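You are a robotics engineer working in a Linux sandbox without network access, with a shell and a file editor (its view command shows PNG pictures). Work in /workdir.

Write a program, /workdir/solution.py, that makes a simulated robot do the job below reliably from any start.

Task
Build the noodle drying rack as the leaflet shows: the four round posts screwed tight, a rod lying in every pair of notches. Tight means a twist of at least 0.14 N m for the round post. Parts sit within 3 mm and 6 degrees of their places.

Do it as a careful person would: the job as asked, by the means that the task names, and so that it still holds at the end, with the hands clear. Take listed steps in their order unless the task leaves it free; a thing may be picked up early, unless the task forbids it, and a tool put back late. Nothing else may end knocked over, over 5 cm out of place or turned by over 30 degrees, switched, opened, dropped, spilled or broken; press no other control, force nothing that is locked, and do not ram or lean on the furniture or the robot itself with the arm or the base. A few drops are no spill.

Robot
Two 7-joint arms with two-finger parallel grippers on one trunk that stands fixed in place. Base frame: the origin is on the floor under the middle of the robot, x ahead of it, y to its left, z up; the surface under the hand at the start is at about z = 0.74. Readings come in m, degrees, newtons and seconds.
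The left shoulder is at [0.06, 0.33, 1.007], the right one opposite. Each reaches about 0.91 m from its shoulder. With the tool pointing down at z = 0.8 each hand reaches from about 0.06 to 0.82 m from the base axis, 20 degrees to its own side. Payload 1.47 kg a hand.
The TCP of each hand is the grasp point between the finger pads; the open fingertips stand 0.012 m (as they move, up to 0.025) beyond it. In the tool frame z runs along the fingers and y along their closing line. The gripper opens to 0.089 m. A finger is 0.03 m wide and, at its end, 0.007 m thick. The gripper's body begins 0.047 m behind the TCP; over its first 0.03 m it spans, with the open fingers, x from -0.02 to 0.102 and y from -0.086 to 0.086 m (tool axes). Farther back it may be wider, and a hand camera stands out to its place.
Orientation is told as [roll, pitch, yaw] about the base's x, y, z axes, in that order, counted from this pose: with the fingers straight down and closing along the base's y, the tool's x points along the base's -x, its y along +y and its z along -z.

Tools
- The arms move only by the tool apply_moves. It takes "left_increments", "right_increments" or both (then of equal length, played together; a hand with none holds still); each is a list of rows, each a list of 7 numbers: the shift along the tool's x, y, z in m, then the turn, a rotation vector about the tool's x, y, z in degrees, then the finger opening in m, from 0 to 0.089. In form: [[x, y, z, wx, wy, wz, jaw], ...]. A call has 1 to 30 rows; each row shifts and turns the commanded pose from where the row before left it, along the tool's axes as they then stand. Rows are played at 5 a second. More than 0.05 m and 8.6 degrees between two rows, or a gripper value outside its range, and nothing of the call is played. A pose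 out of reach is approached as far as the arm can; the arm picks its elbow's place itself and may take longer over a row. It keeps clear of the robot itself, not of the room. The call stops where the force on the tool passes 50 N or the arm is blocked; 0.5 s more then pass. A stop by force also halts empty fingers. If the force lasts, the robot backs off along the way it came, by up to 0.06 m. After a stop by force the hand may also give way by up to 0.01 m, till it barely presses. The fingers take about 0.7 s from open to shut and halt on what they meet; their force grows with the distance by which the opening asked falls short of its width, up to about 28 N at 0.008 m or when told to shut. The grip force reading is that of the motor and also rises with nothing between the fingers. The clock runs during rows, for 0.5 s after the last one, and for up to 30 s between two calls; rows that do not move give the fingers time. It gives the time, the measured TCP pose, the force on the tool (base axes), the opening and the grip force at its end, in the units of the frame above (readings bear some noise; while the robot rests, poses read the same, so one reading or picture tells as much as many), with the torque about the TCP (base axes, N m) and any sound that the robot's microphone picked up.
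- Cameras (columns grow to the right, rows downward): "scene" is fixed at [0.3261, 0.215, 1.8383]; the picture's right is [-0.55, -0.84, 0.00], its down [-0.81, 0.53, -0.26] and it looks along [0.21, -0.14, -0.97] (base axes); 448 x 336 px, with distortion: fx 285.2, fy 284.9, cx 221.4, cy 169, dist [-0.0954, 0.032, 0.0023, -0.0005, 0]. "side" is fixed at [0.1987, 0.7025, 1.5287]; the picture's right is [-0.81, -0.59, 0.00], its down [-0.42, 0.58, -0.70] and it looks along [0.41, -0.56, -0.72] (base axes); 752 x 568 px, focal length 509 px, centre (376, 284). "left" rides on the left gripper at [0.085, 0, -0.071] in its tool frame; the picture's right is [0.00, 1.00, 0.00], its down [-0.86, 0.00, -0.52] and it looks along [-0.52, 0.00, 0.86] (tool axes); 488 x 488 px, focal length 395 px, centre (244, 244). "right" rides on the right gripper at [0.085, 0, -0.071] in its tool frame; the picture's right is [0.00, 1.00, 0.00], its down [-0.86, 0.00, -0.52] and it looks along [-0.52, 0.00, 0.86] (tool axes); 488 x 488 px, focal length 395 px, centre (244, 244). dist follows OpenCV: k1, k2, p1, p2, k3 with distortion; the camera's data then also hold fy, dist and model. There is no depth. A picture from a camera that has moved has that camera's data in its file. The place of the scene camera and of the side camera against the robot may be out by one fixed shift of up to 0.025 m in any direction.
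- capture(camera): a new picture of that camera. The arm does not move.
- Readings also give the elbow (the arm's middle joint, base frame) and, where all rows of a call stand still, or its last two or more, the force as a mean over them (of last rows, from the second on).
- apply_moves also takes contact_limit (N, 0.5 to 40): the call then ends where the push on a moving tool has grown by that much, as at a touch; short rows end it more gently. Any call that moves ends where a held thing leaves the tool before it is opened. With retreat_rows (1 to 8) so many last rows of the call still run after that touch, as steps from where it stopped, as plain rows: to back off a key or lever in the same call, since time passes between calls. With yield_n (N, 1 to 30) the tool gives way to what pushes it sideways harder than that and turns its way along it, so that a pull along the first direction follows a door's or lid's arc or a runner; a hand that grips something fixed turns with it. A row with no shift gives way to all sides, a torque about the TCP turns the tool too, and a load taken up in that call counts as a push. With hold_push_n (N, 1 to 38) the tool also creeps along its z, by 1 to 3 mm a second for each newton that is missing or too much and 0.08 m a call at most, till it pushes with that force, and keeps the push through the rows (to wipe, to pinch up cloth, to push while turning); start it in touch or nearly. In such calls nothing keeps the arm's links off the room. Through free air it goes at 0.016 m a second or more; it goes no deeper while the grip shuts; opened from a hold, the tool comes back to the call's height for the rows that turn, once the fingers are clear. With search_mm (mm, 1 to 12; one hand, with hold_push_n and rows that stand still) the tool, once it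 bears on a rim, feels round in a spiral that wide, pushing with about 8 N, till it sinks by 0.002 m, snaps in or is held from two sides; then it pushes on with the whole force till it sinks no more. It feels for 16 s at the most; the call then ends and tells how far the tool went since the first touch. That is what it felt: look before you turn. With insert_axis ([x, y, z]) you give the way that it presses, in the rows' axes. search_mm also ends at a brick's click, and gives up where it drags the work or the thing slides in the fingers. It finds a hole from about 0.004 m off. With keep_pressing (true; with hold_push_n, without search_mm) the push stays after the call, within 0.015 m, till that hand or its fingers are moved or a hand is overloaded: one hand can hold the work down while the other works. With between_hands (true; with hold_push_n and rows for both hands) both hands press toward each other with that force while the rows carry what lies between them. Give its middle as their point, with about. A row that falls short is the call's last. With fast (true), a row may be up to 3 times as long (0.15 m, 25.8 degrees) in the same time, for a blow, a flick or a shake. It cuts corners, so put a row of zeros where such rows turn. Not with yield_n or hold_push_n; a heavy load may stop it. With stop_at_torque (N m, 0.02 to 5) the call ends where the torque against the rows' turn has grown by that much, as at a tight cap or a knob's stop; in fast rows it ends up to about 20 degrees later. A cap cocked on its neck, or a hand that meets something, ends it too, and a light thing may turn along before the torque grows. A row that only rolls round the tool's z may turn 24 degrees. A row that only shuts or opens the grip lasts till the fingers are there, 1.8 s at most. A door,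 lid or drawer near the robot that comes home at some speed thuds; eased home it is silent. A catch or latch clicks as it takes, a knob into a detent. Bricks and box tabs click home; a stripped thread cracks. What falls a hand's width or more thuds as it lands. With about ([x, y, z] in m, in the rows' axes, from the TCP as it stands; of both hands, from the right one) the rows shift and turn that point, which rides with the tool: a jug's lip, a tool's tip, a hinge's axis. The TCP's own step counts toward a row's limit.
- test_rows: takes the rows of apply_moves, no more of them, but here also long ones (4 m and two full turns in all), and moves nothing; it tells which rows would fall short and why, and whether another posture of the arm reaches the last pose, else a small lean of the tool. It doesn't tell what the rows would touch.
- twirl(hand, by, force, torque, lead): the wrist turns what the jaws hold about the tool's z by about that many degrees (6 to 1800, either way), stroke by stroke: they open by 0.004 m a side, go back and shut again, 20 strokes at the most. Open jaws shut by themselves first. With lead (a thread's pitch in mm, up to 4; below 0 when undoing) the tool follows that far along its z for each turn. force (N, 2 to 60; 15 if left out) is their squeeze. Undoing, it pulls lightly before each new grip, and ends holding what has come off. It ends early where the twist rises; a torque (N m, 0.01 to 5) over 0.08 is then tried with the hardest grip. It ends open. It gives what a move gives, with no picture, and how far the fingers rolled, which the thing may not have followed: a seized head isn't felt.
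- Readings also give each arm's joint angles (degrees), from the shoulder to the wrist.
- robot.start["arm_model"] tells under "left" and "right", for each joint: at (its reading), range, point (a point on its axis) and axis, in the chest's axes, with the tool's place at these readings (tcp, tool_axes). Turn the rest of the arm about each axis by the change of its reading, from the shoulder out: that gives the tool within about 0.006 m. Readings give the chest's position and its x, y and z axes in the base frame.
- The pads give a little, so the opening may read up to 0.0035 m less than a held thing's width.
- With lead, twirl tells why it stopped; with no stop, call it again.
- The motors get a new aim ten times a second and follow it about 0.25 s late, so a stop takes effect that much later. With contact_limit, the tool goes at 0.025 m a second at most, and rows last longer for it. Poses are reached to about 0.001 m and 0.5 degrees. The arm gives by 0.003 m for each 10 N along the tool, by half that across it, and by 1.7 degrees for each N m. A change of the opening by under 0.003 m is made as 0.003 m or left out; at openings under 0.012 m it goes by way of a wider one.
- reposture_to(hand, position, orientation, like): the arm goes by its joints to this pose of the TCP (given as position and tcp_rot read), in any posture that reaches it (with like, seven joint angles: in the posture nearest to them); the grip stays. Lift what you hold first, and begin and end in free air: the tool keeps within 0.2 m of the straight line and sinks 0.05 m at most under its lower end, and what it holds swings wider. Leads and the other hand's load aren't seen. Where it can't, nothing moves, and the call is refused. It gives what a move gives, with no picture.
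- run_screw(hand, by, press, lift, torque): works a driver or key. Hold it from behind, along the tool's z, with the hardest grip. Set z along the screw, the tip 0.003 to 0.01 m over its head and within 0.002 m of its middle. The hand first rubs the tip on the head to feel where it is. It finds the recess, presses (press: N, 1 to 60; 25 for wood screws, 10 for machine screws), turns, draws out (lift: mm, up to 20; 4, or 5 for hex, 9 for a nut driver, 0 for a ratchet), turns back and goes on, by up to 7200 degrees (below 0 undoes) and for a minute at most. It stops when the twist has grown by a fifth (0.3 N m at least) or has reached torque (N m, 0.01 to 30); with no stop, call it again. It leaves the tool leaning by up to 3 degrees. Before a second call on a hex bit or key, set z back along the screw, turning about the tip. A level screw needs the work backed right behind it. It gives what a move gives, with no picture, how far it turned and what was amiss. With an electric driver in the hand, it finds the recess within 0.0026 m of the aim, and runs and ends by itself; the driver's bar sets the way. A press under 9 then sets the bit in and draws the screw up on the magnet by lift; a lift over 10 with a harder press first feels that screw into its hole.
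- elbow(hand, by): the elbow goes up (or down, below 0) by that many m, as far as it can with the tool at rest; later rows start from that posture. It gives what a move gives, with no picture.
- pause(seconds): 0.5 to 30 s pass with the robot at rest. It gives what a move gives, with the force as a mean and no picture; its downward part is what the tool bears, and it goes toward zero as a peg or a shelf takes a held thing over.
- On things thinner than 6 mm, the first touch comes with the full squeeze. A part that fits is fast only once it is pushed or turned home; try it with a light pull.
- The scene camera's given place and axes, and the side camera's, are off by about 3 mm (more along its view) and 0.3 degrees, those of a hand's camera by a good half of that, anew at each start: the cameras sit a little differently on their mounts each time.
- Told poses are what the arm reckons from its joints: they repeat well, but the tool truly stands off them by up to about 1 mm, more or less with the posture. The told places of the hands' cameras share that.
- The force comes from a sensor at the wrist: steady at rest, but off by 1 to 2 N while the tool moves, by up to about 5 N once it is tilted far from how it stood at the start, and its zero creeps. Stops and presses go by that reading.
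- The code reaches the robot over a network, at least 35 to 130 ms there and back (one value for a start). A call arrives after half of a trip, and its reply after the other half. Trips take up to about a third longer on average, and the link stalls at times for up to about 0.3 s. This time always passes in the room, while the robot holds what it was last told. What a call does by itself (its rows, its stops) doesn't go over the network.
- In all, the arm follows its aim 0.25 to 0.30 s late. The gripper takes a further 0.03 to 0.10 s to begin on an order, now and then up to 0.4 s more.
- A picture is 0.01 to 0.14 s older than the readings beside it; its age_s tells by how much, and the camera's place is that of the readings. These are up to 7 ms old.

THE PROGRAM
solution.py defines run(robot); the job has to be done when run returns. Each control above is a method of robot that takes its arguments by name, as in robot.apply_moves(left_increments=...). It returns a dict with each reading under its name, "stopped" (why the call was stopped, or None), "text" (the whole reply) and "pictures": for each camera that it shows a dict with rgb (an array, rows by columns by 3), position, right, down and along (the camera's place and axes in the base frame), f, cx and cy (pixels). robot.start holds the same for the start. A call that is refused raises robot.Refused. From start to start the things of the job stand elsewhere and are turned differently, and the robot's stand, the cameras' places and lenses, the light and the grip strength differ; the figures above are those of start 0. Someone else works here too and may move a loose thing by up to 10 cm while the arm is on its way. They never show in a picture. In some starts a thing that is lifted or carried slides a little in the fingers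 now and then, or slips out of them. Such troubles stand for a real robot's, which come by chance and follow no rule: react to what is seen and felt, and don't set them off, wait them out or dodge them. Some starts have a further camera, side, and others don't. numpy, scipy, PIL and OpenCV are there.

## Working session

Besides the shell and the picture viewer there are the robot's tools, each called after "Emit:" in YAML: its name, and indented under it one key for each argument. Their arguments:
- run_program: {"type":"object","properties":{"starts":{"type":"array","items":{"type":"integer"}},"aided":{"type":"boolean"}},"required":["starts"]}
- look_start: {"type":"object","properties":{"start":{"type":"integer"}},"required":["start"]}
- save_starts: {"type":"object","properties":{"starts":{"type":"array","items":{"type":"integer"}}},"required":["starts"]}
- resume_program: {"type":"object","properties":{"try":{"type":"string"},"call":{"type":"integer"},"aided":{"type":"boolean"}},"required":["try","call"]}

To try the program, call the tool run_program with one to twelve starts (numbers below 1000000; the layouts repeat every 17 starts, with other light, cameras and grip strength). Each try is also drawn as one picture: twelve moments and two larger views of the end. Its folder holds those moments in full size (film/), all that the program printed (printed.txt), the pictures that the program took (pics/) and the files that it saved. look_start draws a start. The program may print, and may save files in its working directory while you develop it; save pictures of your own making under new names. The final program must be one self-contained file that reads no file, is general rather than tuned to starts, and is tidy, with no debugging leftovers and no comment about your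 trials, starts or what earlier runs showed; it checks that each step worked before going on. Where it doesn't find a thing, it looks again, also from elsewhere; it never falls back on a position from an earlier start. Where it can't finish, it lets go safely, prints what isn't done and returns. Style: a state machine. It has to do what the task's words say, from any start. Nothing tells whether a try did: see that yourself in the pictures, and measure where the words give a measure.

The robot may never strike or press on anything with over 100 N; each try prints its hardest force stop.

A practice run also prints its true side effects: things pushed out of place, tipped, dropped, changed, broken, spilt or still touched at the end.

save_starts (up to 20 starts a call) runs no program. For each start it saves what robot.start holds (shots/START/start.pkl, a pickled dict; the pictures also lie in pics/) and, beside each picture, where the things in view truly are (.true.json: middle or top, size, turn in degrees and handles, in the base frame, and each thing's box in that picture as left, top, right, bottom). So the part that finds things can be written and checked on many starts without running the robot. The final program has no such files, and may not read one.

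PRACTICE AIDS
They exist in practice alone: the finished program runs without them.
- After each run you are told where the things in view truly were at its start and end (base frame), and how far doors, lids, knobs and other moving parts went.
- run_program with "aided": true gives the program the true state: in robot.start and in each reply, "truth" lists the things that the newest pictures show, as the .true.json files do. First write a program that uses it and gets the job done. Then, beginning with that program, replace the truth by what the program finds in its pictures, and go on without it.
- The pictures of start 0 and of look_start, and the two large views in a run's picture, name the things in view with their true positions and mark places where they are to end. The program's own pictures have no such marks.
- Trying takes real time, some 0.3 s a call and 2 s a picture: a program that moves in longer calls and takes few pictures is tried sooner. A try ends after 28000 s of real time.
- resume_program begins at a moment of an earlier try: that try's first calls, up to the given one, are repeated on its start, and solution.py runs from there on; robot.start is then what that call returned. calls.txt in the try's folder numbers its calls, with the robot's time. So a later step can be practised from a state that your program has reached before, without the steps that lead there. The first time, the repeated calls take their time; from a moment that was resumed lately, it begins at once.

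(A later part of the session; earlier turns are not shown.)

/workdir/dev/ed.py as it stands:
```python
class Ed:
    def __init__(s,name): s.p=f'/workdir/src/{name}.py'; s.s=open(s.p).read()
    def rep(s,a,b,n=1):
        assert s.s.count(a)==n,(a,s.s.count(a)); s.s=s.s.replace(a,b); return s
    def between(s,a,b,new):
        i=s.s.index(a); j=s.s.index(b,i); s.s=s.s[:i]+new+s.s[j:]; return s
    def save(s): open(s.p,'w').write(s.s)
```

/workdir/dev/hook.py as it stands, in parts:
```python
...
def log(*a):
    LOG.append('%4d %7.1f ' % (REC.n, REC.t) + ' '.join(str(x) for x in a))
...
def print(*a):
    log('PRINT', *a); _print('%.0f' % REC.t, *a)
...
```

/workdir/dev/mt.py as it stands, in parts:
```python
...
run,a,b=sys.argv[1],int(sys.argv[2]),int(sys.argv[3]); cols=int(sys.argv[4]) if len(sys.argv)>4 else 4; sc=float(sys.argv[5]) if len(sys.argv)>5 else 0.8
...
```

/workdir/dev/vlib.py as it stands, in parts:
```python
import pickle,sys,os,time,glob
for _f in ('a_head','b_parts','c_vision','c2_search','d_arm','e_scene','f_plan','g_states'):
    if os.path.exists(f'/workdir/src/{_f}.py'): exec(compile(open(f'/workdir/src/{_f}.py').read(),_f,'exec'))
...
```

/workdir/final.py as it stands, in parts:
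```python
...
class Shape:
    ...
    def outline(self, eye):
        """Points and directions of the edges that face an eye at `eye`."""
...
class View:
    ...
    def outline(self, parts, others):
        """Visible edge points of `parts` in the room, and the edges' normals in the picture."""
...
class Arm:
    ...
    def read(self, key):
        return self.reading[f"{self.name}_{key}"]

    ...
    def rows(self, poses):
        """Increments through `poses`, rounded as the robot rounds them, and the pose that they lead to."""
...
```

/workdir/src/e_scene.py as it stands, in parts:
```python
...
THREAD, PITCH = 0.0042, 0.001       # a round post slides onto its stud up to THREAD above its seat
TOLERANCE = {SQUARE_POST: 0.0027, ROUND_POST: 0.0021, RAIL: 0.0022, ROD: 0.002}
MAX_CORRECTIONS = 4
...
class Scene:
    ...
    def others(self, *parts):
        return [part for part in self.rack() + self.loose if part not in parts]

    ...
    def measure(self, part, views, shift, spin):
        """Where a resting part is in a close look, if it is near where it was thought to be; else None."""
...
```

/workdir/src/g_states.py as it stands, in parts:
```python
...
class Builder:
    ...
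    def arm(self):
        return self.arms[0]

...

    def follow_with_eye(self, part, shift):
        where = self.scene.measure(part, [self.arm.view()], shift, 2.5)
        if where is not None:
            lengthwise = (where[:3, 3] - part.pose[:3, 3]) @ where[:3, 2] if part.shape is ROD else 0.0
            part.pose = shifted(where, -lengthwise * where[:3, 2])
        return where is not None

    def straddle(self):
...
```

```bash
cd /workdir && dev/lg 025_start122 466 476 150; dev/lg 025_start122 512 520 190 | tail -22; cat dev/mt.py; python3 dev/mt.py 025_start122 505 520 3 1
```

```text
 466 920.5 APPROACH right step 5 round post at [-0.125 -0.085 0.111]
 466 920.5 plan right [ 0.6397 -0.3596 0.8122] cost 3.6 lean [-0.001 -0.2256] [-0.3795 -0.0932] grip [0.0005 0. 0.093 ] CARRY
 467 923.8 r 10 p [0.6391 -0.3603 0.9116] [0.1 -0.1 179.9] F [-0.9 0.3 0.3] T [-0.06 -0.13 0.0] w 0.0367 j [ 9 -14 -7] 
 468 923.8 fit round post 1 views 1 score 0.75 89 at [ 0.6397 -0.3596 0.8122] d [-0.2 0.2 -0.5] [0.2 0.2 0. ]
 468 923.8 GRASP right step 5 round post at [-0.125 -0.085 0.111]
 469 928.4 r 19 p [0.6396 -0.3588 0.8426] [0.1 0.0 179.9] F [-0.8 0.4 0.7] T [-0.08 -0.12 0.0] w 0.0367 j [ 8 -13 -8] cl4.0 
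 470 928.4 fit round post 1 views 1 score 0.74 89 at [ 0.6396 -0.3593 0.8116] d [-0.3 -0.2 -0.4] [-0. -0. 0.]
 471 929.5 r 1 p [0.6397 -0.3587 0.8428] [0.1 0.0 179.4] F [-0.6 0.5 0.8] T [-0.05 -0.1 0.0] w 0.022 j [ 8 -13 -7] 
 472 930.9 r 3 p [0.6392 -0.3593 0.8773] [0.1 0.0 179.4] F [-0.7 0.2 0.3] T [-0.04 -0.1 -0.01] w 0.022 j [ 8 -13 -7] 
 472 930.9 CARRY right step 5 round post at [-0.125 -0.085 0.111]
 473 935.4 r 22 p [0.6671 -0.1599 1.018] [0.3 -0.4 -169.7] F [-0.6 0.4 0.6] T [-0.07 -0.1 -0.01] w 0.0 j [19 -6 4] stopped in row 20 (right hand): the
 473 935.4 PRINT stopped while trying to bring it over its place and look at both: stopped in row 20 (right hand): the held thing left the tool; the c
 473 935.4 RECOVER right step 5 round post at [-0.125 -0.085 0.111]
 474 936.3 r 2 p [0.667 -0.1599 1.018] [0.3 -0.4 -169.7] F [-0.8 0.2 0.7] T [-0.05 -0.12 0.0] w 0.0 j [19 -6 4] 
 474 936.3 PRINT a round post slipped out of the fingers
 475 937.3 r 1 p [0.667 -0.1599 1.018] [0.3 -0.4 -169.7] F [-0.6 0.3 0.6] T [-0.05 -0.09 0.0] w 0.0147 j [19 -6 4] 
 476 939.3 r 6 p [0.6553 -0.1632 1.0875] [0.3 -0.4 -169.7] F [-0.6 0.4 0.7] T [-0.08 -0.09 0.0] w 0.0147 j [18 -6 4] 
 476 939.3 SURVEY right step 5 round post at [-0.125 -0.085 0.111]
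 512 996.9 l 17 p [0.3622 0.4708 1.1113] [5.2 14.4 -159.6] F [-0.6 -0.5 0.1] T [0.07 -0.11 0.01] w 0.0887 j [ 8 -24 10] 
 513 998.4 reposture left [0.3626 0.47 1.1116] [5.1 14.3 -159.8] [-26.5 -39.0 -2.2 131.1 5.8 74.5 -9.7] 
 514 998.4 APPROACH right step 5 round post at [-0.125 -0.085 0.111]
 514 998.4 plan right [ 0.667 -0.1867 0.8038] cost 2.6 lean [-2.6386 7.5594] [7.4869 2.8189] grip [-0.011 0. 0.0922] CARRY
 515 1003.2 r 21 p [0.6679 -0.1882 0.9046] [0.4 7.8 -68.3] F [-0.6 0.3 1.2] T [-0.05 -0.12 -0.01] w 0.0372 j [ 1 14 -100] 
 516 1003.2 fit round post 1 views 1 score 0.75 58 at [ 0.667 -0.1867 0.8038] d [0.3 0.1 0.1] [-0.1 0.1 -0. ]
 516 1003.2 GRASP right step 5 round post at [-0.125 -0.085 0.111]
 517 1007.8 r 19 p [0.6676 -0.1885 0.833] [0.1 8.2 -68.5] F [-0.6 0.0 0.9] T [-0.02 -0.1 0.0] w 0.0372 j [ 0 13 -100] cl4.0 
 518 1007.8 fit round post 1 views 1 score 0.58 18 at [ 0.6673 -0.1866 0.804 ] d [0. 0. 0.] [-0. 0. -0.]
 519 1009.7 r 6 p [0.6674 -0.1884 0.9037] [0.2 8.2 -68.5] F [-0.9 0.0 0.5] T [-0.01 -0.12 -0.02] w 0.0372 j [ 0 14 -100] 
 519 1009.7 PRINT a round post is not where it was seen
 519 1009.7 SURVEY right step 5 round post at [-0.125 -0.085 0.111]
 520 1014.5 r 21 p [0.4086 -0.4602 1.0883] [0.0 27.9 170.3] F [-0.8 0.1 0.9] T [-0.07 -0.01 -0.05] w 0.0887 j [-21 -2 -16] 
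"""mt.py run from to [cols] [scale] -> montage of captured pictures"""
import sys,pickle,cv2,numpy as np,os
run,a,b=sys.argv[1],int(sys.argv[2]),int(sys.argv[3]); cols=int(sys.argv[4]) if len(sys.argv)>4 else 4; sc=float(sys.argv[5]) if len(sys.argv)>5 else 0.8
first,calls=pickle.load(open(f'/workdir/runs/{run}/calls.pkl','rb')); ims=[]
for i,(n,k,r) in enumerate(calls,1):
    if a<=i<=b and n=='capture':
        im=cv2.imdecode(r['pictures'][k['camera']]['png'],1)[...,::-1]; im=cv2.resize(im,None,fx=sc,fy=sc,interpolation=cv2.INTER_AREA if sc<1 else cv2.INTER_CUBIC)
        cv2.putText(im,f'{i}{k["camera"][0]}',(4,16),0,0.5,(0,255,255),1); ims.append(im)
while len(ims)%cols: ims.append(ims[0]*0)
if os.path.exists('/workdir/v/a.png'): os.remove('/workdir/v/a.png')
cv2.imwrite('/workdir/v/a.png',np.vstack([np.hstack(ims[i:i+cols]) for i in range(0,len(ims),cols)]))
```

View /workdir/v/a.png

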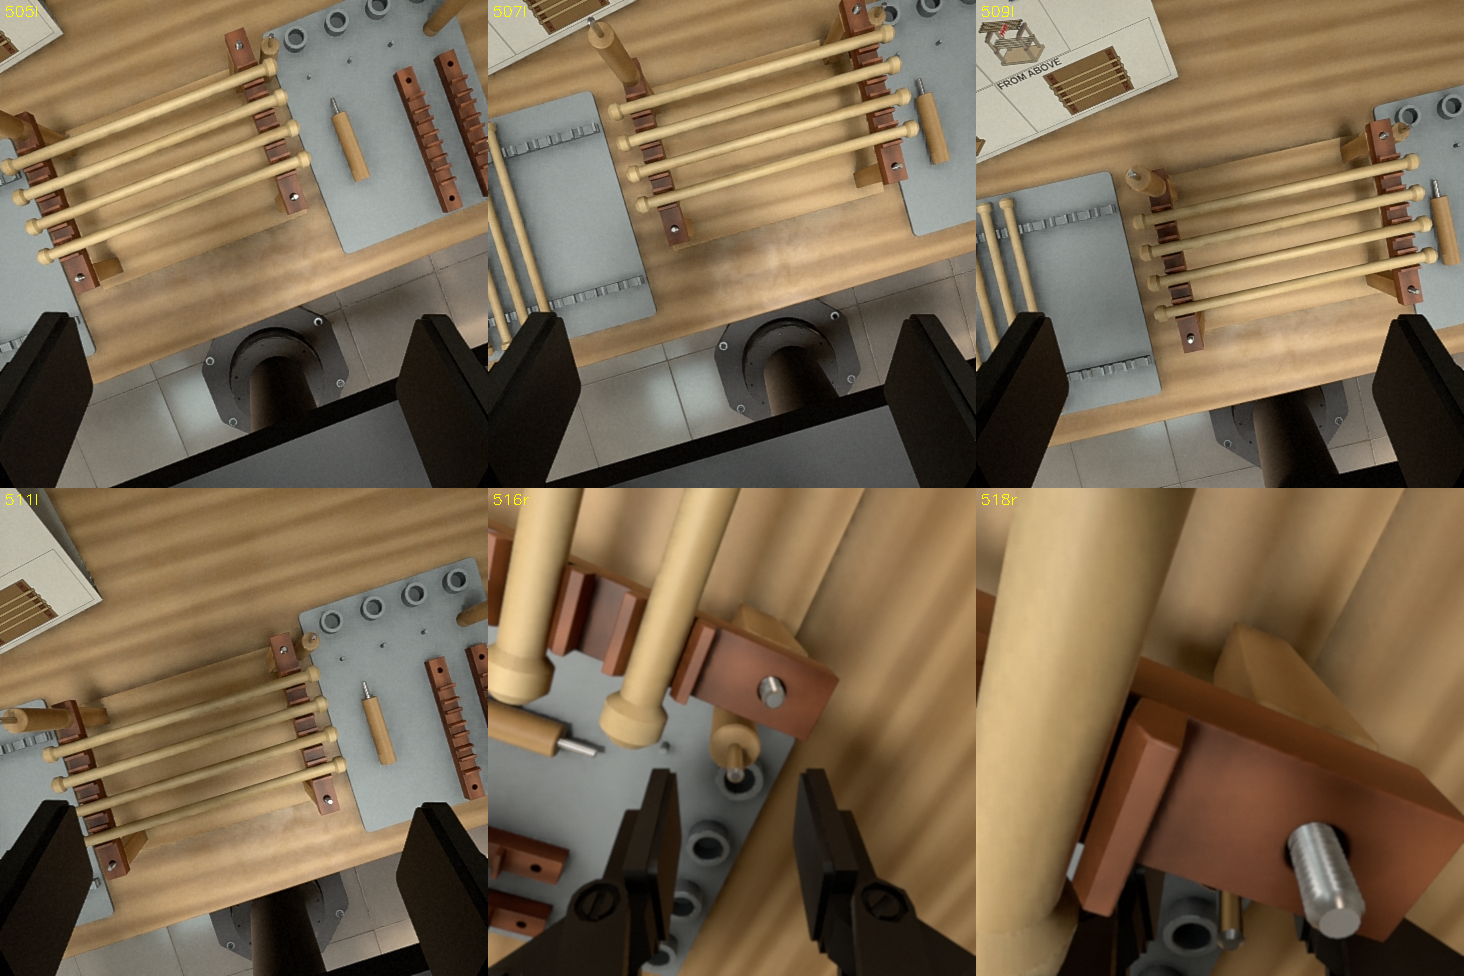

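```bash
cd /workdir && cat src/c_vision.py; sed -n '/^def has_its_colour/,/^def /p' src/c2_search.py
```

```text
# ---------------------------------------------------------------- measuring in pictures

FAINT_EDGE = 0.03       # change of brightness per pixel, as a share of the brightness
GLARE = 245
TABLE_TONE = np.array([1.255, 1.0, 0.715])
Fit = namedtuple("Fit", "motion score seen mount")


def edge_field(image):
    """Colour gradients as a doubled-angle vector field, so that an edge's sign does not matter."""
    gx, gy = (np.atleast_3d(cv2.Sobel(image, cv2.CV_32F, *order, scale=0.125)) for order in ((1, 0), (0, 1)))
    return np.dstack([(gx * gx - gy * gy).mean(2), (2 * gx * gy).mean(2)])


def material(colour):
    """Which colours are those of plain wood, and which those of the red-brown rails."""
    red, green, blue = np.moveaxis(colour + 1.0, -1, 0)
    warmth, redness = (red - blue) / (red + blue), (red - green) / (red + green)
    warm = (warmth > 0.12) & (redness > 0.24 * warmth)
    return warm & (redness <= 0.56 * warmth), warm & (redness > 0.56 * warmth)


def white_balance(pictures):
    """Gains that give the table top, the commonest warm colour, its usual tone."""
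    colours = np.concatenate([picture["rgb"][:280:4, ::4].reshape(-1, 3) for picture in pictures]) + 1.0
    colours = colours[colours.max(1) < GLARE]
    ratios = colours / colours[:, 1:2]
    warmth = ratios[:, 0] / ratios[:, 2]
    return TABLE_TONE / np.median(ratios[warmth > np.median(warmth) * 0.9], 0)


def true_colour(rgb, balance):
    """The balanced picture; where its red has burnt out, that is restored as for wood."""
    colour = (rgb * balance).astype(np.float32)
    red, green, blue = np.moveaxis(colour, -1, 0)
    as_wood = green * np.minimum((green / (blue + 1.0)) ** 0.55, 1.3)
    colour[..., 0] = np.where(rgb[..., 0] > GLARE, np.maximum(red, as_wood), red)
    return colour


def saturated(squared_contrast, faint=FAINT_EDGE):
    squared_contrast = np.maximum(squared_contrast, 0.0)
    return squared_contrast / (squared_contrast + faint ** 2)


def sampled(image, pixels):
    pixels = pixels.astype(np.float32)
    return cv2.remap(image, pixels[..., 0], pixels[..., 1], cv2.INTER_LINEAR, borderMode=cv2.BORDER_REPLICATE)


class View:
    """A hand camera's picture, with its place and with what the hand itself hides."""

    def __init__(self, picture, in_hand, camera, mount, balance):
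        axes = np.column_stack([picture["right"], picture["down"], picture["along"]])
        self.pose = pose(picture["position"], Rotation.from_matrix(axes).as_matrix()) @ mount
        self.focal, self.centre = picture["f"], np.array([picture["cx"], picture["cy"]]) - 0.5
        self.colour = true_colour(picture["rgb"], balance)
        self.in_hand, self.camera = in_hand, camera
        self.light = cv2.GaussianBlur(self.colour.mean(2), (0, 0), 3) + 20
        fine = cv2.GaussianBlur(cv2.resize(self.colour, None, fx=2, fy=2, interpolation=cv2.INTER_CUBIC), (0, 0), 1.3)
        warmth = (fine[..., 0] - fine[..., 2]) / (fine[..., 0] + fine[..., 2] + 40)     # wood may be as bright as a tray
        self.field = 4 * (edge_field(fine) + edge_field(warmth) * cv2.resize(2 * self.light, None, fx=2, fy=2)[..., None] ** 2)

    def project(self, points):
        local = carried(inverse(self.pose), points)
        return self.centre + self.focal * local[..., :2] / np.maximum(local[..., 2:], 1e-3)

    def covers(self, pixels, border=4):
        return np.all((pixels > border) & (pixels < np.array(self.light.shape[::-1]) - 1 - border), -1)

    def unhidden(self, points, parts, margin):
        free = np.ones(len(points), bool)
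        for part in parts:
            frame = inverse(part.pose)
            free[free] = ~part.shape.hides(carried(frame, self.pose[:3, 3]), carried(frame, points[free]), margin)
        return free

    def silhouette(self, parts):
        """A mask of the pixels that show `parts`, with their rims."""
        mask = np.zeros(self.light.shape, np.uint8)
        for part in parts:
            balls = part.balls()
            depths = carried(inverse(self.pose), balls[:, :3])[:, 2]
            for pixel, radius, depth in zip(self.project(balls[:, :3]), balls[:, 3], depths):
                if depth > 0.05:
                    cv2.circle(mask, np.rint(pixel).astype(int).tolist(), int(self.focal * (radius + 0.002) / depth + 1.5), 1, -1)
        return mask

    def outline(self, parts, others):
        """Visible edge points of `parts` in the room, and the edges' normals in the picture."""
        points, directions = [], []
        for part in parts:
            local, along = part.shape.outline(carried(inverse(part.pose), self.pose[:3, 3]))
            points.append(carried(part.pose, local))
            directions.append(along @ part.pose[:3, :3].T)
        points, directions = np.concatenate(points), np.concatenate(directions)
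        run = self.project(points + 1e-3 * directions) - self.project(points)
        keep = self.covers(self.project(points)) & (length(run) > 0.15)
        keep[keep] = self.unhidden(points[keep], parts, -0.0003)
        keep[keep] = self.unhidden(points[keep], self.in_hand, 0.002)
        keep[keep] = self.unhidden(points[keep], others, 0.0002)
        return points[keep], unit(run[keep]) @ np.array([[0.0, 1.0], [-1.0, 0.0]])

    def contrast(self, pixels, normals, offsets):
        """Squared contrast of edges along `normals`, at `offsets` pixels from `pixels`."""
        field = sampled(self.field, 2 * (pixels[:, None] + offsets[:, None] * normals[:, None]) + 0.5)
        nx, ny = normals.T[..., None]
        return (field[..., 0] * (nx * nx - ny * ny) + field[..., 1] * 2 * nx * ny) / sampled(self.light, pixels[:, None]) ** 2


def small_motion(values, frame):
    """A shift (m) and a turn (degrees) along the axes of `frame` and about its origin."""
    axes, origin = frame[:3, :3], frame[:3, 3]
    spin = turn(axes @ values[3:6])
    return pose(origin - spin @ origin + axes @ values[:3], spin)


def edge_peaks(contrast, offsets):
    """Strength and exact offset of the local maxima along each row of `contrast`."""
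    level = np.sqrt(np.maximum(contrast, 0.0))
    before, after = np.roll(level, 1, 1), np.roll(level, -1, 1)
    is_peak = (level > before) & (level >= after)
    is_peak[:, [0, -1]] = False
    shift = 0.5 * (after - before) / np.maximum(2 * level - before - after, 1e-9)
    return saturated(contrast) * is_peak, offsets + np.clip(shift, -0.5, 0.5) * (offsets[1] - offsets[0])


def best_guess(strength, offsets, slopes):
    """Of many trial motions, in units of the spread, the one that lays the outline on most edges."""
    random = np.random.default_rng(0)
    best = np.zeros(slopes.shape[1])
    rows = np.arange(len(slopes))[::1 + len(slopes) // 300]
    for scale, blur in ((1.0, 1.6), (0.35, 1.0)):
        width = blur / (offsets[1] - offsets[0])
        reach = np.arange(-int(3 * width), int(3 * width) + 1)
        near = np.max([np.roll(strength[rows], k, 1) * np.exp(-0.5 * (k / width) ** 2) for k in reach], 0)
        trials = best + scale * np.vstack([0 * best, random.normal(size=(3000, len(best)))])
        columns = np.rint((trials @ slopes[rows].T - offsets[0]) / (offsets[1] - offsets[0])).astype(int)
        merit = near[np.arange(len(rows)), np.clip(columns, 0, len(offsets) - 1)].mean(1)
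        best = trials[np.argmax(merit - 0.004 * np.sum(trials ** 2, 1))]
    return best


def fit(parts, views, others, frame, spread, within=np.inf, mount_spread=None):
    """The rigid motion of `parts` that best lays their outlines on the edges in `views`.

    `spread` gives the expected shifts and turns along the axes of `frame`; only edges `within` that distance
    of its origin count.  With `mount_spread` the camera's place on the hand is fitted as well.
    """
    spread = np.concatenate([spread, np.zeros(6) if mount_spread is None else mount_spread])
    free = np.flatnonzero(spread)
    state = np.zeros(len(free))

    def motions(values):
        full = np.zeros(12)
        full[free] = values * spread[free]
        return small_motion(full[:6], frame), small_motion(full[6:], np.eye(4))

    def pixels_at(values, view, points):
        motion, mount = motions(values)
        return view.project(carried(view.pose @ inverse(view.pose @ mount) @ motion, points))

    score, seen = 0.0, 0
    for searching in (True, False, False):
        motion = motions(state)[0]
        moved = [Part(part.shape, motion @ part.pose) for part in parts]
        samples = []
        for view in views:
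            points, normals = view.outline(moved, others)
            points = carried(inverse(motion), points)
            close = length(points - frame[:3, 3]) < within
            if close.sum() >= 8:
                points, normals = points[close], normals[close]
                pixels = pixels_at(state, view, points)
                slopes = [np.sum((pixels_at(state + 0.01 * step, view, points) - pixels) * normals, 1) / 0.01
                          for step in np.eye(len(free))]
                samples.append((view, pixels, normals, np.column_stack(slopes)))
        if not samples:
            return Fit(np.eye(4), 0.0, 0, np.eye(4))
        slopes = np.concatenate([sample[3] for sample in samples])
        span = np.clip(np.ceil(2.5 * length(slopes).max()), 6, 60) if searching else 6
        offsets = np.arange(-span, span + 0.1, 0.5)
        strength, place = edge_peaks(np.concatenate([view.contrast(pixels, normals, offsets)
                                                     for view, pixels, normals, _ in samples]), offsets)
        change = best_guess(strength, offsets, slopes) if searching else np.zeros(len(free))
        rows = np.arange(len(slopes))
        for tolerance in (2.0, 1.5, 1.2, 1.0, 0.8, 0.8):
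            support = strength * np.exp(-0.5 * ((place - (slopes @ change)[:, None]) / tolerance) ** 2)
            choice = support.argmax(1)
            weight = support[rows, choice]
            weighted = slopes.T * weight / 1.5 ** 2
            change = np.linalg.solve(weighted @ slopes + np.eye(len(free)), weighted @ place[rows, choice] - state)
        state, score, seen = state + change, weight.mean(), len(rows)
    motion, mount = motions(state)
    return Fit(motion, score, seen, mount)

def has_its_colour(part, score, views, others):
    """Whether the part's place shows the part's colour; the better its outline matched, the less of that is asked."""
    right = []
    for view in views:
        balls = part.balls()[part.shape.balls[:, 3] > 0.005]
        points = balls[:, :3] + balls[:, 3:] * unit(view.pose[:3, 3] - balls[:, :3])
        points = points[view.covers(view.project(points))]
        points = points[view.unhidden(points, view.in_hand + others, 0.002)]
        if len(points):
            right.extend(material(sampled(view.colour, view.project(points)[None])[0])[part.shape is RAIL])
    return np.mean(right or [0]) > np.interp(score, (0.5, 0.65), (0.6, 0.25))


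def lowest(part):
```

```bash
cd /workdir && dev/lg 025_start122 782 787 170 | tail -12;  dev/lg 025_start119 590 700 170 | grep -B14 "not where"; for r in runs/025_*; do grep -A3 " GRASP " $r/log.txt | grep "fit" | awk '{for(i=1;i<=NF;i++) if($i=="score") print $4, $(i+1), $(i+2)}'; done | sort -k3 -n | head -12
```

```text
 782 1577.4 APPROACH right step 5 round post at [0.125 0.085 0.111]
 782 1577.4 plan right [ 0.5138 -0.2568 0.7592] cost 14.0 lean [46. 0.0174] [-30.3328 31.2072] grip [0.0544 0. 0.0836] CARRY
 783 1581.8 r 15 p [0.478 -0.2568 0.8471] [0.0 45.8 179.9] F [-0.9 0.2 0.8] T [-0.13 0.06 -0.11] w 0.0372 j [-37 64 -22] 
 784 1581.8 fit round post 1 views 1 score 0.64 78 at [ 0.5138 -0.2568 0.7592] d [-1.8 0.4 0.2] [-0. -0.1 -0.2]
 784 1581.8 GRASP right step 5 round post at [0.125 0.085 0.111]
 785 1586.4 r 19 p [0.4765 -0.256 0.7779] [0.3 46.3 -179.9] F [-1.0 0.8 0.9] T [-0.19 0.06 -0.15] w 0.0372 j [-24 46 -26] cl4.0 
 786 1586.4 fit round post 1 views 1 score 0.04 78 at [ 0.512 -0.2564 0.7594] d [ 0.2 1. -0. ] [-0. -0. -0.5]
 787 1588.3 r 6 p [0.4771 -0.2561 0.848] [0.4 46.3 -179.9] F [-0.5 0.6 0.7] T [-0.16 0.1 -0.12] w 0.0372 j [-36 63 -22] 
 787 1588.3 PRINT a round post is not where it was seen
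 787 1588.3 SURVEY right step 5 round post at [0.125 0.085 0.111]
 590 1293.7 r 12 p [0.4838 0.0521 0.9661] [-0.4 0.1 -97.5] F [-0.1 1.4 -0.8] T [-0.2 -0.02 -0.01] w 0.0211 j [ 39 4 -40] 
 591 1293.7 fit rod 1 views 1 score 0.72 152 at [0.4848 0.0515 0.8827] d [-0.2 -0.4 0.1] [-0.2 0. -0. ]
 591 1293.7 GRASP right step 4 rod at [0.0 -0.017 0.117]
 592 1298.5 r 19 p [0.4848 0.0518 0.8966] [0.1 -0.2 -97.0] F [-0.1 1.3 -0.4] T [-0.19 0.0 -0.01] w 0.0211 j [ 38 4 -40] cl4.0 
 593 1298.5 fit rod 1 views 1 score 0.83 80 at [0.4847 0.0515 0.8828] d [-0.1 0. -0.4] [ 0.1 -0. -0. ]
 594 1300.5 r 6 p [0.4843 0.0518 0.9672] [0.1 -0.2 -97.0] F [0.1 1.1 -0.9] T [-0.15 0.02 -0.01] w 0.0211 j [ 38 5 -40] 
 594 1300.5 PRINT a rod is not where it was seen
round 0.58 18
round 0.66 20
round 0.67 21
rail 0.61 63
round 0.72 66
round 0.68 71
rod 0.93 72
rod 0.93 72
rod 0.87 74
rod 0.88 74
rod 0.89 74
rod 0.89 74
```

```bash
cd /workdir && python3 dev/mt.py 025_start122 784 786 2 1 && cp v/a.png v/b.png && python3 dev/mt.py 025_start119 591 593 2 1 && python3 -c "
import cv2,numpy as np,os
a=np.hstack([cv2.imread('v/b.png'),cv2.imread('v/a.png')]); os.remove('v/a.png'); cv2.imwrite('v/a.png',cv2.resize(a,None,fx=0.8,fy=0.8,interpolation=cv2.INTER_AREA)); b=a[:,1464:]; print(b[100,244],b[200,244],b[300,244],b[380,244])"
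```

```text
[119 154 177] [116 152 175] [ 69  98 114] [ 77 101 112]
```

View /workdir/v/a.png

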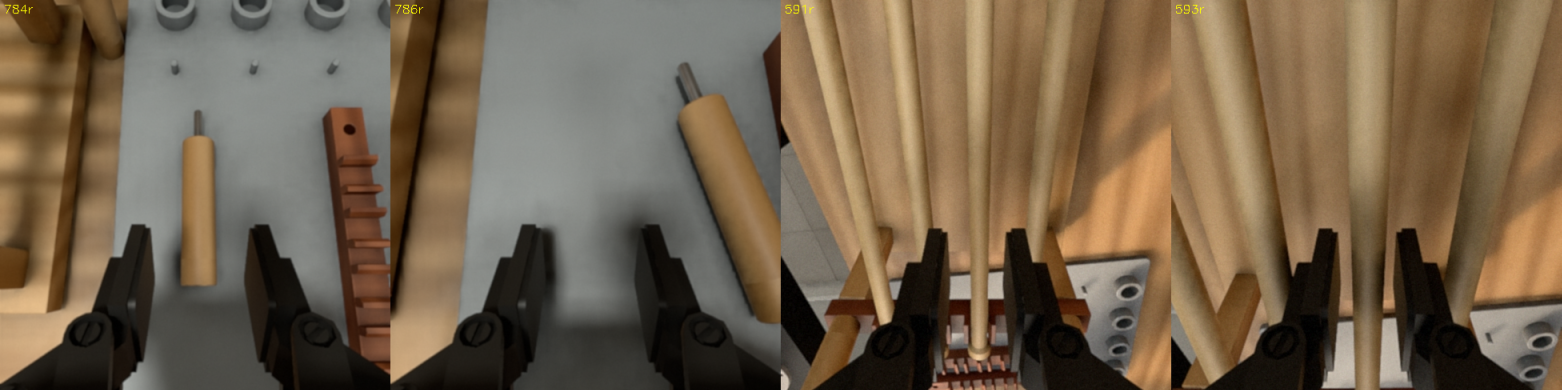

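```bash
cd /workdir && python3 - <<'E'
import glob,re,collections
C=collections.Counter(); S=collections.Counter(); rows=[]
for f in sorted(glob.glob('runs/0[12]*/log.txt')):
    if int(f[5:8])<14: continue
    L=open(f).read().split('\n'); last=None; plan=None; t0=None
    for i,l in enumerate(L):
        if '    plan ' in l: plan=l
        m=re.search(r' (CARRY) (\w+) step \d, (.*) at',l)
        if m: C[m[3]]+=1; t0=float(l.split()[1]); slot=l[l.index(' at '):]; arm=m[2]
        if 'slipped out' in l and not any('DROP' in k for k in L[i-7:i]):
            sh=re.search(r'a (.*) slipped',l)[1]; S[sh]+=1
            mv=[k for k in L[i-8:i] if 'left the tool' in k or 'lost their' in k]
            r=re.search(r'[rl] +(\d+) p (\[.*?\]).*row (\d+)',mv[0]) if mv else None
            rows.append((f[5:-8],sh,arm,round(float(l.split()[1])-t0,1),r and r.groups(),plan[plan.index('grip'):][:34].replace('  ',' ')))
print(C,S)
for r in rows: print(*r)
E
```

```text
Counter({'rod': 316, 'square post': 181, 'round post': 157, 'rail': 150}) Counter({'round post': 9, 'square post': 6, 'rail': 5, 'rod': 3})
016_start0 square post right 3.8 ('30', '[0.5907, -0.3159, 1.0093]', '11') grip [0.0005 0.   0.093 ] detour
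016_start0 round post right 3.3 ('20', '[0.5869, -0.2496, 1.0239]', '9') grip [-0.0202 0.   0.0904] det
017_start103 rod left 6.5 ('16', '[0.6373, 0.262, 1.053]', '5') grip [0.0248 0.   0.0175] detour
017_start111 rail right 2.9 ('16', '[0.5306, -0.3452, 0.9019]', '5') grip [0.0232 0.   0.05 ] detour
017_start111 rod left 9.0 ('18', '[0.6497, -0.0097, 1.0673]', '15') grip [0.  0.  0.014] detour Fa
022_start114 square post right 4.1 ('17', '[0.6848, -0.3717, 1.0085]', '11') grip [-0.0116 0.   0.0921] CAR
022_start114 rail right 31.2 ('3', '[0.5137, -0.4193, 0.81]', '3') grip [0.034 0.   0.0266] CARRY
022_start116 square post right 8.7 ('22', '[0.4928, 0.0675, 1.0347]', '10') grip [-0.0202 0.   0.0904] CAR
022_start116 square post right 4.0 ('22', '[0.7556, -0.3094, 1.0057]', '11') grip [-0.0203 -0.   0.0903] CAR
022_start118 round post right 8.3 ('15', '[0.5061, -0.1451, 1.0165]', '14') grip [-0.0109 -0.   0.0922] CAR
022_start129 rail right 4.5 ('26', '[0.5682, -0.1316, 0.9833]', '14') grip [0.032 0.   0.0324] CARRY
023_start10 square post right 8.1 ('16', '[0.5728, 0.0441, 1.0086]', '12') grip [-0.0203 -0.   0.0903] CAR
025_start119 square post right 10.6 None grip [ 0.0008 -0.   0.093 ] CAR
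025_start120 rod left 3.1 ('25', '[0.6612, 0.1837, 0.9463]', '8') grip [0.  0.  0.014] CARRY
025_start120 round post right 2.3 ('22', '[0.7319, -0.2923, 0.9469]', '4') grip [-0.0394 0.   0.0825] CAR
025_start121 rail right 2.5 ('19', '[0.5952, -0.4096, 0.9087]', '6') grip [-0.   0.   0.0265] CAR
025_start122 round post right 5.0 ('19', '[0.6482, -0.1456, 1.0182]', '18') grip [0.0005 0.   0.093 ] CARRY
025_start122 round post right 100.7 ('18', '[0.5851, -0.2456, 0.9682]', '4') grip [0.0515 0.   0.0062] PUT_DO
025_start122 round post right 5.4 ('22', '[0.6671, -0.1599, 1.018]', '20') grip [0.0005 0.   0.093 ] CARRY
025_start123 round post right 5.0 ('17', '[0.5185, -0.1182, 1.0159]', '17') grip [0.0003 0.   0.093 ] CARRY
025_start126 round post left 3.2 ('29', '[0.6724, -0.1241, 1.0145]', '8') grip [-0.0293 0.   0.0874] CAR
025_start128 round post right 2.9 ('16', '[0.738, -0.3593, 0.9867]', '6') grip [-0.0109 0.   0.0922] CAR
025_start131 rail right 4.7 ('17', '[0.571, -0.1899, 0.9807]', '16') grip [ 0.   -0.   0.0267] CAR
```

```bash
cd /workdir && python3 - <<'E'
exec(open('dev/ed.py').read())
Ed('g_states').rep('''    def follow_with_eye(self, part, shift):
        where = self.scene.measure(part, [self.arm.view()], shift, 2.5)
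''','''    def follow_with_eye(self, part, shift):
        """Corrects the part's pose by a close look; tells whether it is there, or may be there behind others."""
        view = self.arm.view()
        if len(view.outline([part], self.scene.others(part))[0]) < 30:
            return True
        where = self.scene.measure(part, [view], shift, 2.5)
''').save()
Ed('c2_search').rep("np.interp(score, (0.5, 0.65), (0.6, 0.25))","np.interp(score, (0.5, 0.65, 0.8), (0.6, 0.25, -0.05))").save()
Ed('e_scene').rep("ROD: 0.002}","ROD: 0.0018}").save()
E
grep -n "PRINT" runs/025_start133/log.txt runs/025_start128/log.txt runs/025_start119/log.txt | cut -c1-140; grep "  plan " runs/025_start133/log.txt | sed -e 's/   */ /g' | cut -c1-170 | sed -n 4,9p
```

```text
runs/025_start133/log.txt:290: 167   347.9 PRINT stopped while trying to take the part: the fingers met something on the way down
runs/025_start133/log.txt:1668:1005  1995.3 PRINT the rack is built
runs/025_start128/log.txt:145:  80   198.2 PRINT step 2, square post at [0.125, 0.085, 0.0] on the base: it does not go in
runs/025_start128/log.txt:816: 513  1082.4 PRINT stopped while trying to bring it over its place and look at both: stopped in row 6 (right h
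runs/025_start128/log.txt:819: 514  1083.5 PRINT a round post slipped out of the fingers
runs/025_start128/log.txt:1478: 885  1836.9 PRINT the rack is built
runs/025_start119/log.txt:197: 112   244.8 PRINT stopped while trying to lower it into its place by feel: the fingers lost their hold
runs/025_start119/log.txt:200: 113   245.8 PRINT a square post slipped out of the fingers
runs/025_start119/log.txt:983: 594  1300.5 PRINT a rod is not where it was seen
runs/025_start119/log.txt:1427: 810  1698.3 PRINT the rack is built
 138 282.1 plan right [ 0.7931 -0.3695 0.8212] cost 5.3 lean [14.952 -1.1993] [14.9228 1.2915] grip [-0.0204 0. 0.0903] CARRY
 164 340.7 plan right [ 0.5978 -0.1895 0.7603] cost 2.8 lean [7.9998 0.4028] [8.1046 0.7029] grip [-0.0018 0. 0.0276] CARRY
 207 418.0 plan right [ 0.598 -0.3097 0.7596] cost 4.8 lean [ 8.0004 -0.4293] [7.9832 0.6884] grip [-0.0017 -0. 0.0283] CARRY
 224 451.2 plan right [ 0.558 -0.3647 0.7595] cost 3.4 lean [-0.0015 -0.3522] [0.0756 0.0065] grip [-0. 0. 0.0265] CARRY
 250 500.2 plan left [0.6478 0.2521 0.7649] cost 2.4 lean [-0. 0.] [-0.044 0.4907] grip [0. 0. 0.014] CARRY
 271 539.2 plan left [0.6463 0.2849 0.7629] cost 3.0 lean [-0. 0.] [ 0.0084 -0.0979] grip [0. 0. 0.014] CARRY
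```

```bash
cd /workdir && dev/lg 025_start133 164 169 170; dev/lg 025_start128 74 90 150 | grep -v "  fit round"; dev/lg 025_start119 108 113 150;  python3 dev/mt.py 025_start133 165 180 4 0.8
```

```text
 164 340.7 APPROACH right step 3 rail at [0.125 0.0 0.095]
 164 340.7 plan right [ 0.5978 -0.1895 0.7603] cost 2.8 lean [7.9998 0.4028] [8.1046 0.7029] grip [-0.0018 0. 0.0276] CARRY
 165 343.9 r 9 p [0.5961 -0.189 0.8458] [-0.5 8.1 180.0] F [0.4 -0.3 -0.6] T [0.07 0.03 0.02] w 0.0344 j [16 0 17] 
 166 343.9 fit rail 1 views 1 score 0.83 357 at [ 0.5978 -0.1895 0.7603] d [-0.5 0.1 -1. ] [-0.1 -0.1 0.1]
 166 343.9 fit rail 1 views 1 score 0.62 353 at [ 0.5633 -0.1894 0.7594] d [ 0. -0. -0.1] [-0.1 -0.1 -0. ]
 166 343.9 fit rail 1 views 1 score 0.47 367 at [ 0.5803 -0.1894 0.7594] d [ 0.4 -0. -0.2] [ 0. 0.1 -0. ]
 166 343.9 fit rail 1 views 1 score 0.49 327 at [ 0.6143 -0.1893 0.7593] d [ 1. -0.1 0.3] [-0. 0. -0.]
 166 343.9 fit rail 1 views 1 score 0.70 312 at [ 0.6313 -0.1893 0.7593] d [-0. 0. -0.2] [-0. -0.1 0. ]
 166 343.9 GRASP right step 3 rail at [0.125 0.0 0.095]
 167 347.9 r 19 p [0.5948 -0.1898 0.7984] [0.1 7.9 -179.9] F [-0.3 -0.8 0.2] T [0.06 0.02 0.01] w 0.0344 j [16 -1 18] cl4.0 TOUCH 15
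 167 347.9 PRINT stopped while trying to take the part: the fingers met something on the way down
 167 347.9 RECOVER right step 3 rail at [0.125 0.0 0.095]
 168 348.9 r 2 p [0.5949 -0.1896 0.7985] [0.0 8.0 -179.9] F [0.0 -0.7 -0.2] T [0.08 0.02 0.02] w 0.0344 j [16 -1 18] 
 169 350.7 r 6 p [0.595 -0.1897 0.8687] [-0.1 8.0 -179.9] F [0.1 -0.7 -0.8] T [0.1 0.0 0.02] w 0.0344 j [16 0 17] 
 169 350.7 SURVEY right step 3 rail at [0.125 0.0 0.095]
 74 168.8 r 1 p [0.7847 -0.2394 0.8552] [0.2 30.2 -179.6] F [-0.1 0.0 -0.4] T [0.0 -0.05 0.0] w 0.0219 j [ 9 -2 14] 
 75 170.3 r 3 p [0.7851 -0.2397 0.8901] [0.2 30.2 -179.6] F [0.1 -0.1 -0.9] T [0.0 -0.01 0.01] w 0.0219 j [ 9 -1 14] 
 75 170.3 CARRY right step 2 square post at [0.125 0.085 0.0]
 76 174.0 r 15 p [0.7469 0.0041 0.9072] [0.1 30.2 170.4] F [0.1 0.0 -1.1] T [-0.02 -0.04 0.01] w 0.0219 j [ 38 -12 50] 
 77 174.0 fit base 1 views 1 score 0.90 52 at [0.7602 0.0419 0.766 ] d [ 0.1 0.2 -0. ] [ 0. 0. -0.1]
 77 174.0 fit square post 1 views 1 score 0.49 60 at [0.7538 0.0029 0.8951] d [-0.2 0.4 0.2] [-0.3 0.1 -0. ]
 77 174.0 fit square post 1 views 1 score 0.51 61 at [0.7538 0.0029 0.8951] d [-0.9 0.7 1.3] [-0.6 -0.6 -0. ]
 77 174.0 fit square post 1 views 1 score 0.53 62 at [0.7538 0.0029 0.8951] d [-1.7 0.8 -3.4] [-0.9 -1.9 -0. ]
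 77 174.0 fit square post 1 views 1 score 0.36 65 at [0.7538 0.0029 0.8951] d [ 2.4 0.2 -5.5] [0.1 0.5 0. ]
 77 174.0 fit square post 1 views 1 score 0.49 32 at [0.7538 0.0029 0.8951] d [-1.6 0.4 -2.8] [-0.7 -2.7 0. ]
 77 174.0 fit square post 1 views 1 score 0.26 65 at [0.7538 0.0029 0.8951] d [-4.3 0.7 -2.1] [ 0.6 4.1 -0.1]
 77 174.0 fit square post 1 views 1 score 0.29 58 at [0.7538 0.0029 0.8951] d [12.5 -2.2 -6.1] [-0.4 -1.7 -0. ]
 77 174.0 fit square post 1 views 1 score 0.25 64 at [0.7538 0.0029 0.8951] d [-4.7 0.4 -0.9] [ 2.1 12.3 -0.1]
 77 174.0 fit square post 1 views 1 score 0.09 60 at [0.7538 0.0029 0.8951] d [-3.3 0.2 2. ] [ 1. 5.3 -0.1]
 77 174.0 SEAT right step 2 square post at [0.125 0.085 0.0]
 78 178.1 r 15 p [0.7534 0.0439 0.8842] [-0.4 30.0 170.2] F [-2.5 -0.5 4.3] T [-0.13 0.25 -0.03] w 0.0219 j [ 38 -12 51] cl8.0 
 79 180.8 r 14 p [0.754 0.0435 0.8711] [-0.5 30.1 170.1] F [0.2 0.0 -0.5] T [-0.04 -0.04 -0.01] w 0.0219 j [ 38 -12 52] cl8.0 TOUCH 10
 80 198.2 r 5 p [0.7545 0.0439 0.8689] [-0.6 30.6 169.3] F [-2.5 -1.0 6.7] T [-0.13 0.1 0.04] w 0.0219 j [ 39 -12 53] {'hold_push_n': 8.0 'search_mm':
 80 198.2 PRINT step 2 square post at [0.125 0.085 0.0]: it does not go in
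 81 199.4 r 3 p [0.7546 0.0436 0.8968] [-0.7 30.1 169.7] F [0.0 -0.3 -1.5] T [0.01 -0.06 0.01] w 0.0219 j [ 38 -12 51] 
 82 200.3 r 1 p [0.7549 0.0445 0.9029] [-0.5 30.6 169.8] F [-0.6 0.0 -1.5] T [-0.03 -0.13 0.0] w 0.0219 j [ 39 -12 51] 
 82 200.3 CARRY right step 2 square post at [0.125 0.085 0.0]
 83 201.8 r 3 p [0.7544 0.0581 0.907] [0.0 30.5 170.6] F [0.2 -0.1 -1.3] T [-0.01 -0.03 0.01] w 0.0219 j [ 39 -12 50] 
 84 201.8 fit base 1 views 1 score 0.98 49 at [0.7602 0.0419 0.766 ] d [-0.2 -0.1 -0. ] [ 0. 0. -0.1]
 84 201.8 fit square post 1 views 1 score 0.56 59 at [0.7614 0.0569 0.8949] d [-0.7 -0.1 -0.2] [-0.3 0.4 -0. ]
 84 201.8 fit square post 1 views 1 score 0.74 62 at [0.7614 0.0569 0.8949] d [-0.3 -0.5 -6.3] [-0. 1. -0.]
 84 201.8 fit square post 1 views 1 score 0.73 62 at [0.7614 0.0569 0.8949] d [-0.1 -0.5 -5.7] [ 0. 1.2 -0. ]
 84 201.8 SEAT right step 2 square post at [0.125 0.085 0.0]
 85 204.8 r 10 p [0.7532 0.0429 0.889] [-0.4 31.1 170.3] F [-0.1 -0.1 -1.4] T [-0.02 -0.08 0.0] w 0.0219 j [ 39 -12 52] cl8.0 
 86 208.2 r 14 p [0.7534 0.0436 0.8688] [-0.4 31.2 170.3] F [-2.5 -1.2 5.4] T [-0.17 0.12 -0.04] w 0.0219 j [ 39 -13 53] cl8.0 
 87 210.2 r 3 p [0.753 0.0428 0.8629] [-0.4 31.2 170.3] F [-0.1 0.1 -0.9] T [-0.04 -0.06 -0.01] w 0.0367 j [ 39 -13 53] 
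 88 211.6 r 4 p [0.7375 0.0452 0.8874] [-0.5 31.3 170.3] F [0.0 -0.1 -0.9] T [-0.02 -0.05 0.0] w 0.0367 j [ 41 -13 54] 
 89 213.1 r 4 p [0.7376 0.0453 0.9333] [-0.6 31.2 170.3] F [0.0 -0.3 -0.5] T [0.01 -0.02 0.01] w 0.0367 j [ 41 -13 52] 
 89 213.1 CHECK right step 2 square post at [0.125 0.085 0.0]
 90 213.1 fit square post 1 views 1 score 0.77 35 at [0.7602 0.0419 0.8245] d [0.3 0.2 0. ] [-0. 0.1 -0. ]
 90 213.1 CHOOSE right step 2 square post at [0.125 0.085 0.0]
 108 234.0 r 1 p [0.6419 -0.3101 0.8552] [0.5 -0.5 -180.0] F [0.0 0.0 0.1] T [0.03 -0.01 -0.01] w 0.0221 j [-17 23 11] 
 109 235.2 r 3 p [0.6416 -0.3095 0.8917] [0.5 -0.3 -180.0] F [0.2 0.1 0.4] T [0.0 0.01 -0.01] w 0.0167 j [-17 23 10] 
 109 235.2 CARRY right step 2 square post at [-0.125 -0.085 0.0]
 110 241.0 r 25 p [0.531 -0.1222 0.9076] [0.2 -1.1 173.0] F [0.1 0.4 -0.2] T [-0.05 0.01 -0.01] w 0.0054 j [-3 29 36] 
 111 241.0 fit base 3 views 1 score 0.69 105 at [ 0.5354 -0.0826 0.766 ] d [-0.4 0.6 -0.2] [0. 0. 0.1]
 111 241.0 fit square post 1 views 1 score 0.71 43 at [ 0.5307 -0.1222 0.8936] d [-0.9 -0.3 0. ] [-0.1 1.2 -0. ]
 111 241.0 fit square post 1 views 1 score 0.72 53 at [ 0.5307 -0.1222 0.8936] d [-1.7 -0.4 -3.8] [-0.1 0.3 0. ]
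 111 241.0 fit square post 1 views 1 score 0.70 43 at [ 0.5307 -0.1222 0.8936] d [-0.7 -0.3 2.2] [-0. 1.8 -0. ]
 111 241.0 SEAT right step 2 square post at [-0.125 -0.085 0.0]
 112 244.8 r 16 p [0.5367 -0.0817 0.8948] [0.1 0.4 173.2] F [0.2 0.2 0.7] T [-0.01 -0.03 0.0] w 0.0054 j [-1 31 43] cl8.0 TOUCH 15
 112 244.8 PRINT stopped while trying to lower it into its place by feel: the fingers lost their hold
 112 244.8 RECOVER right step 2 square post at [-0.125 -0.085 0.0]
 113 245.8 r 2 p [0.5367 -0.0816 0.8948] [0.1 0.4 173.2] F [0.4 0.3 0.3] T [-0.05 -0.05 0.0] w 0.0054 j [-1 31 43] 
 113 245.8 PRINT a square post slipped out of the fingers
```

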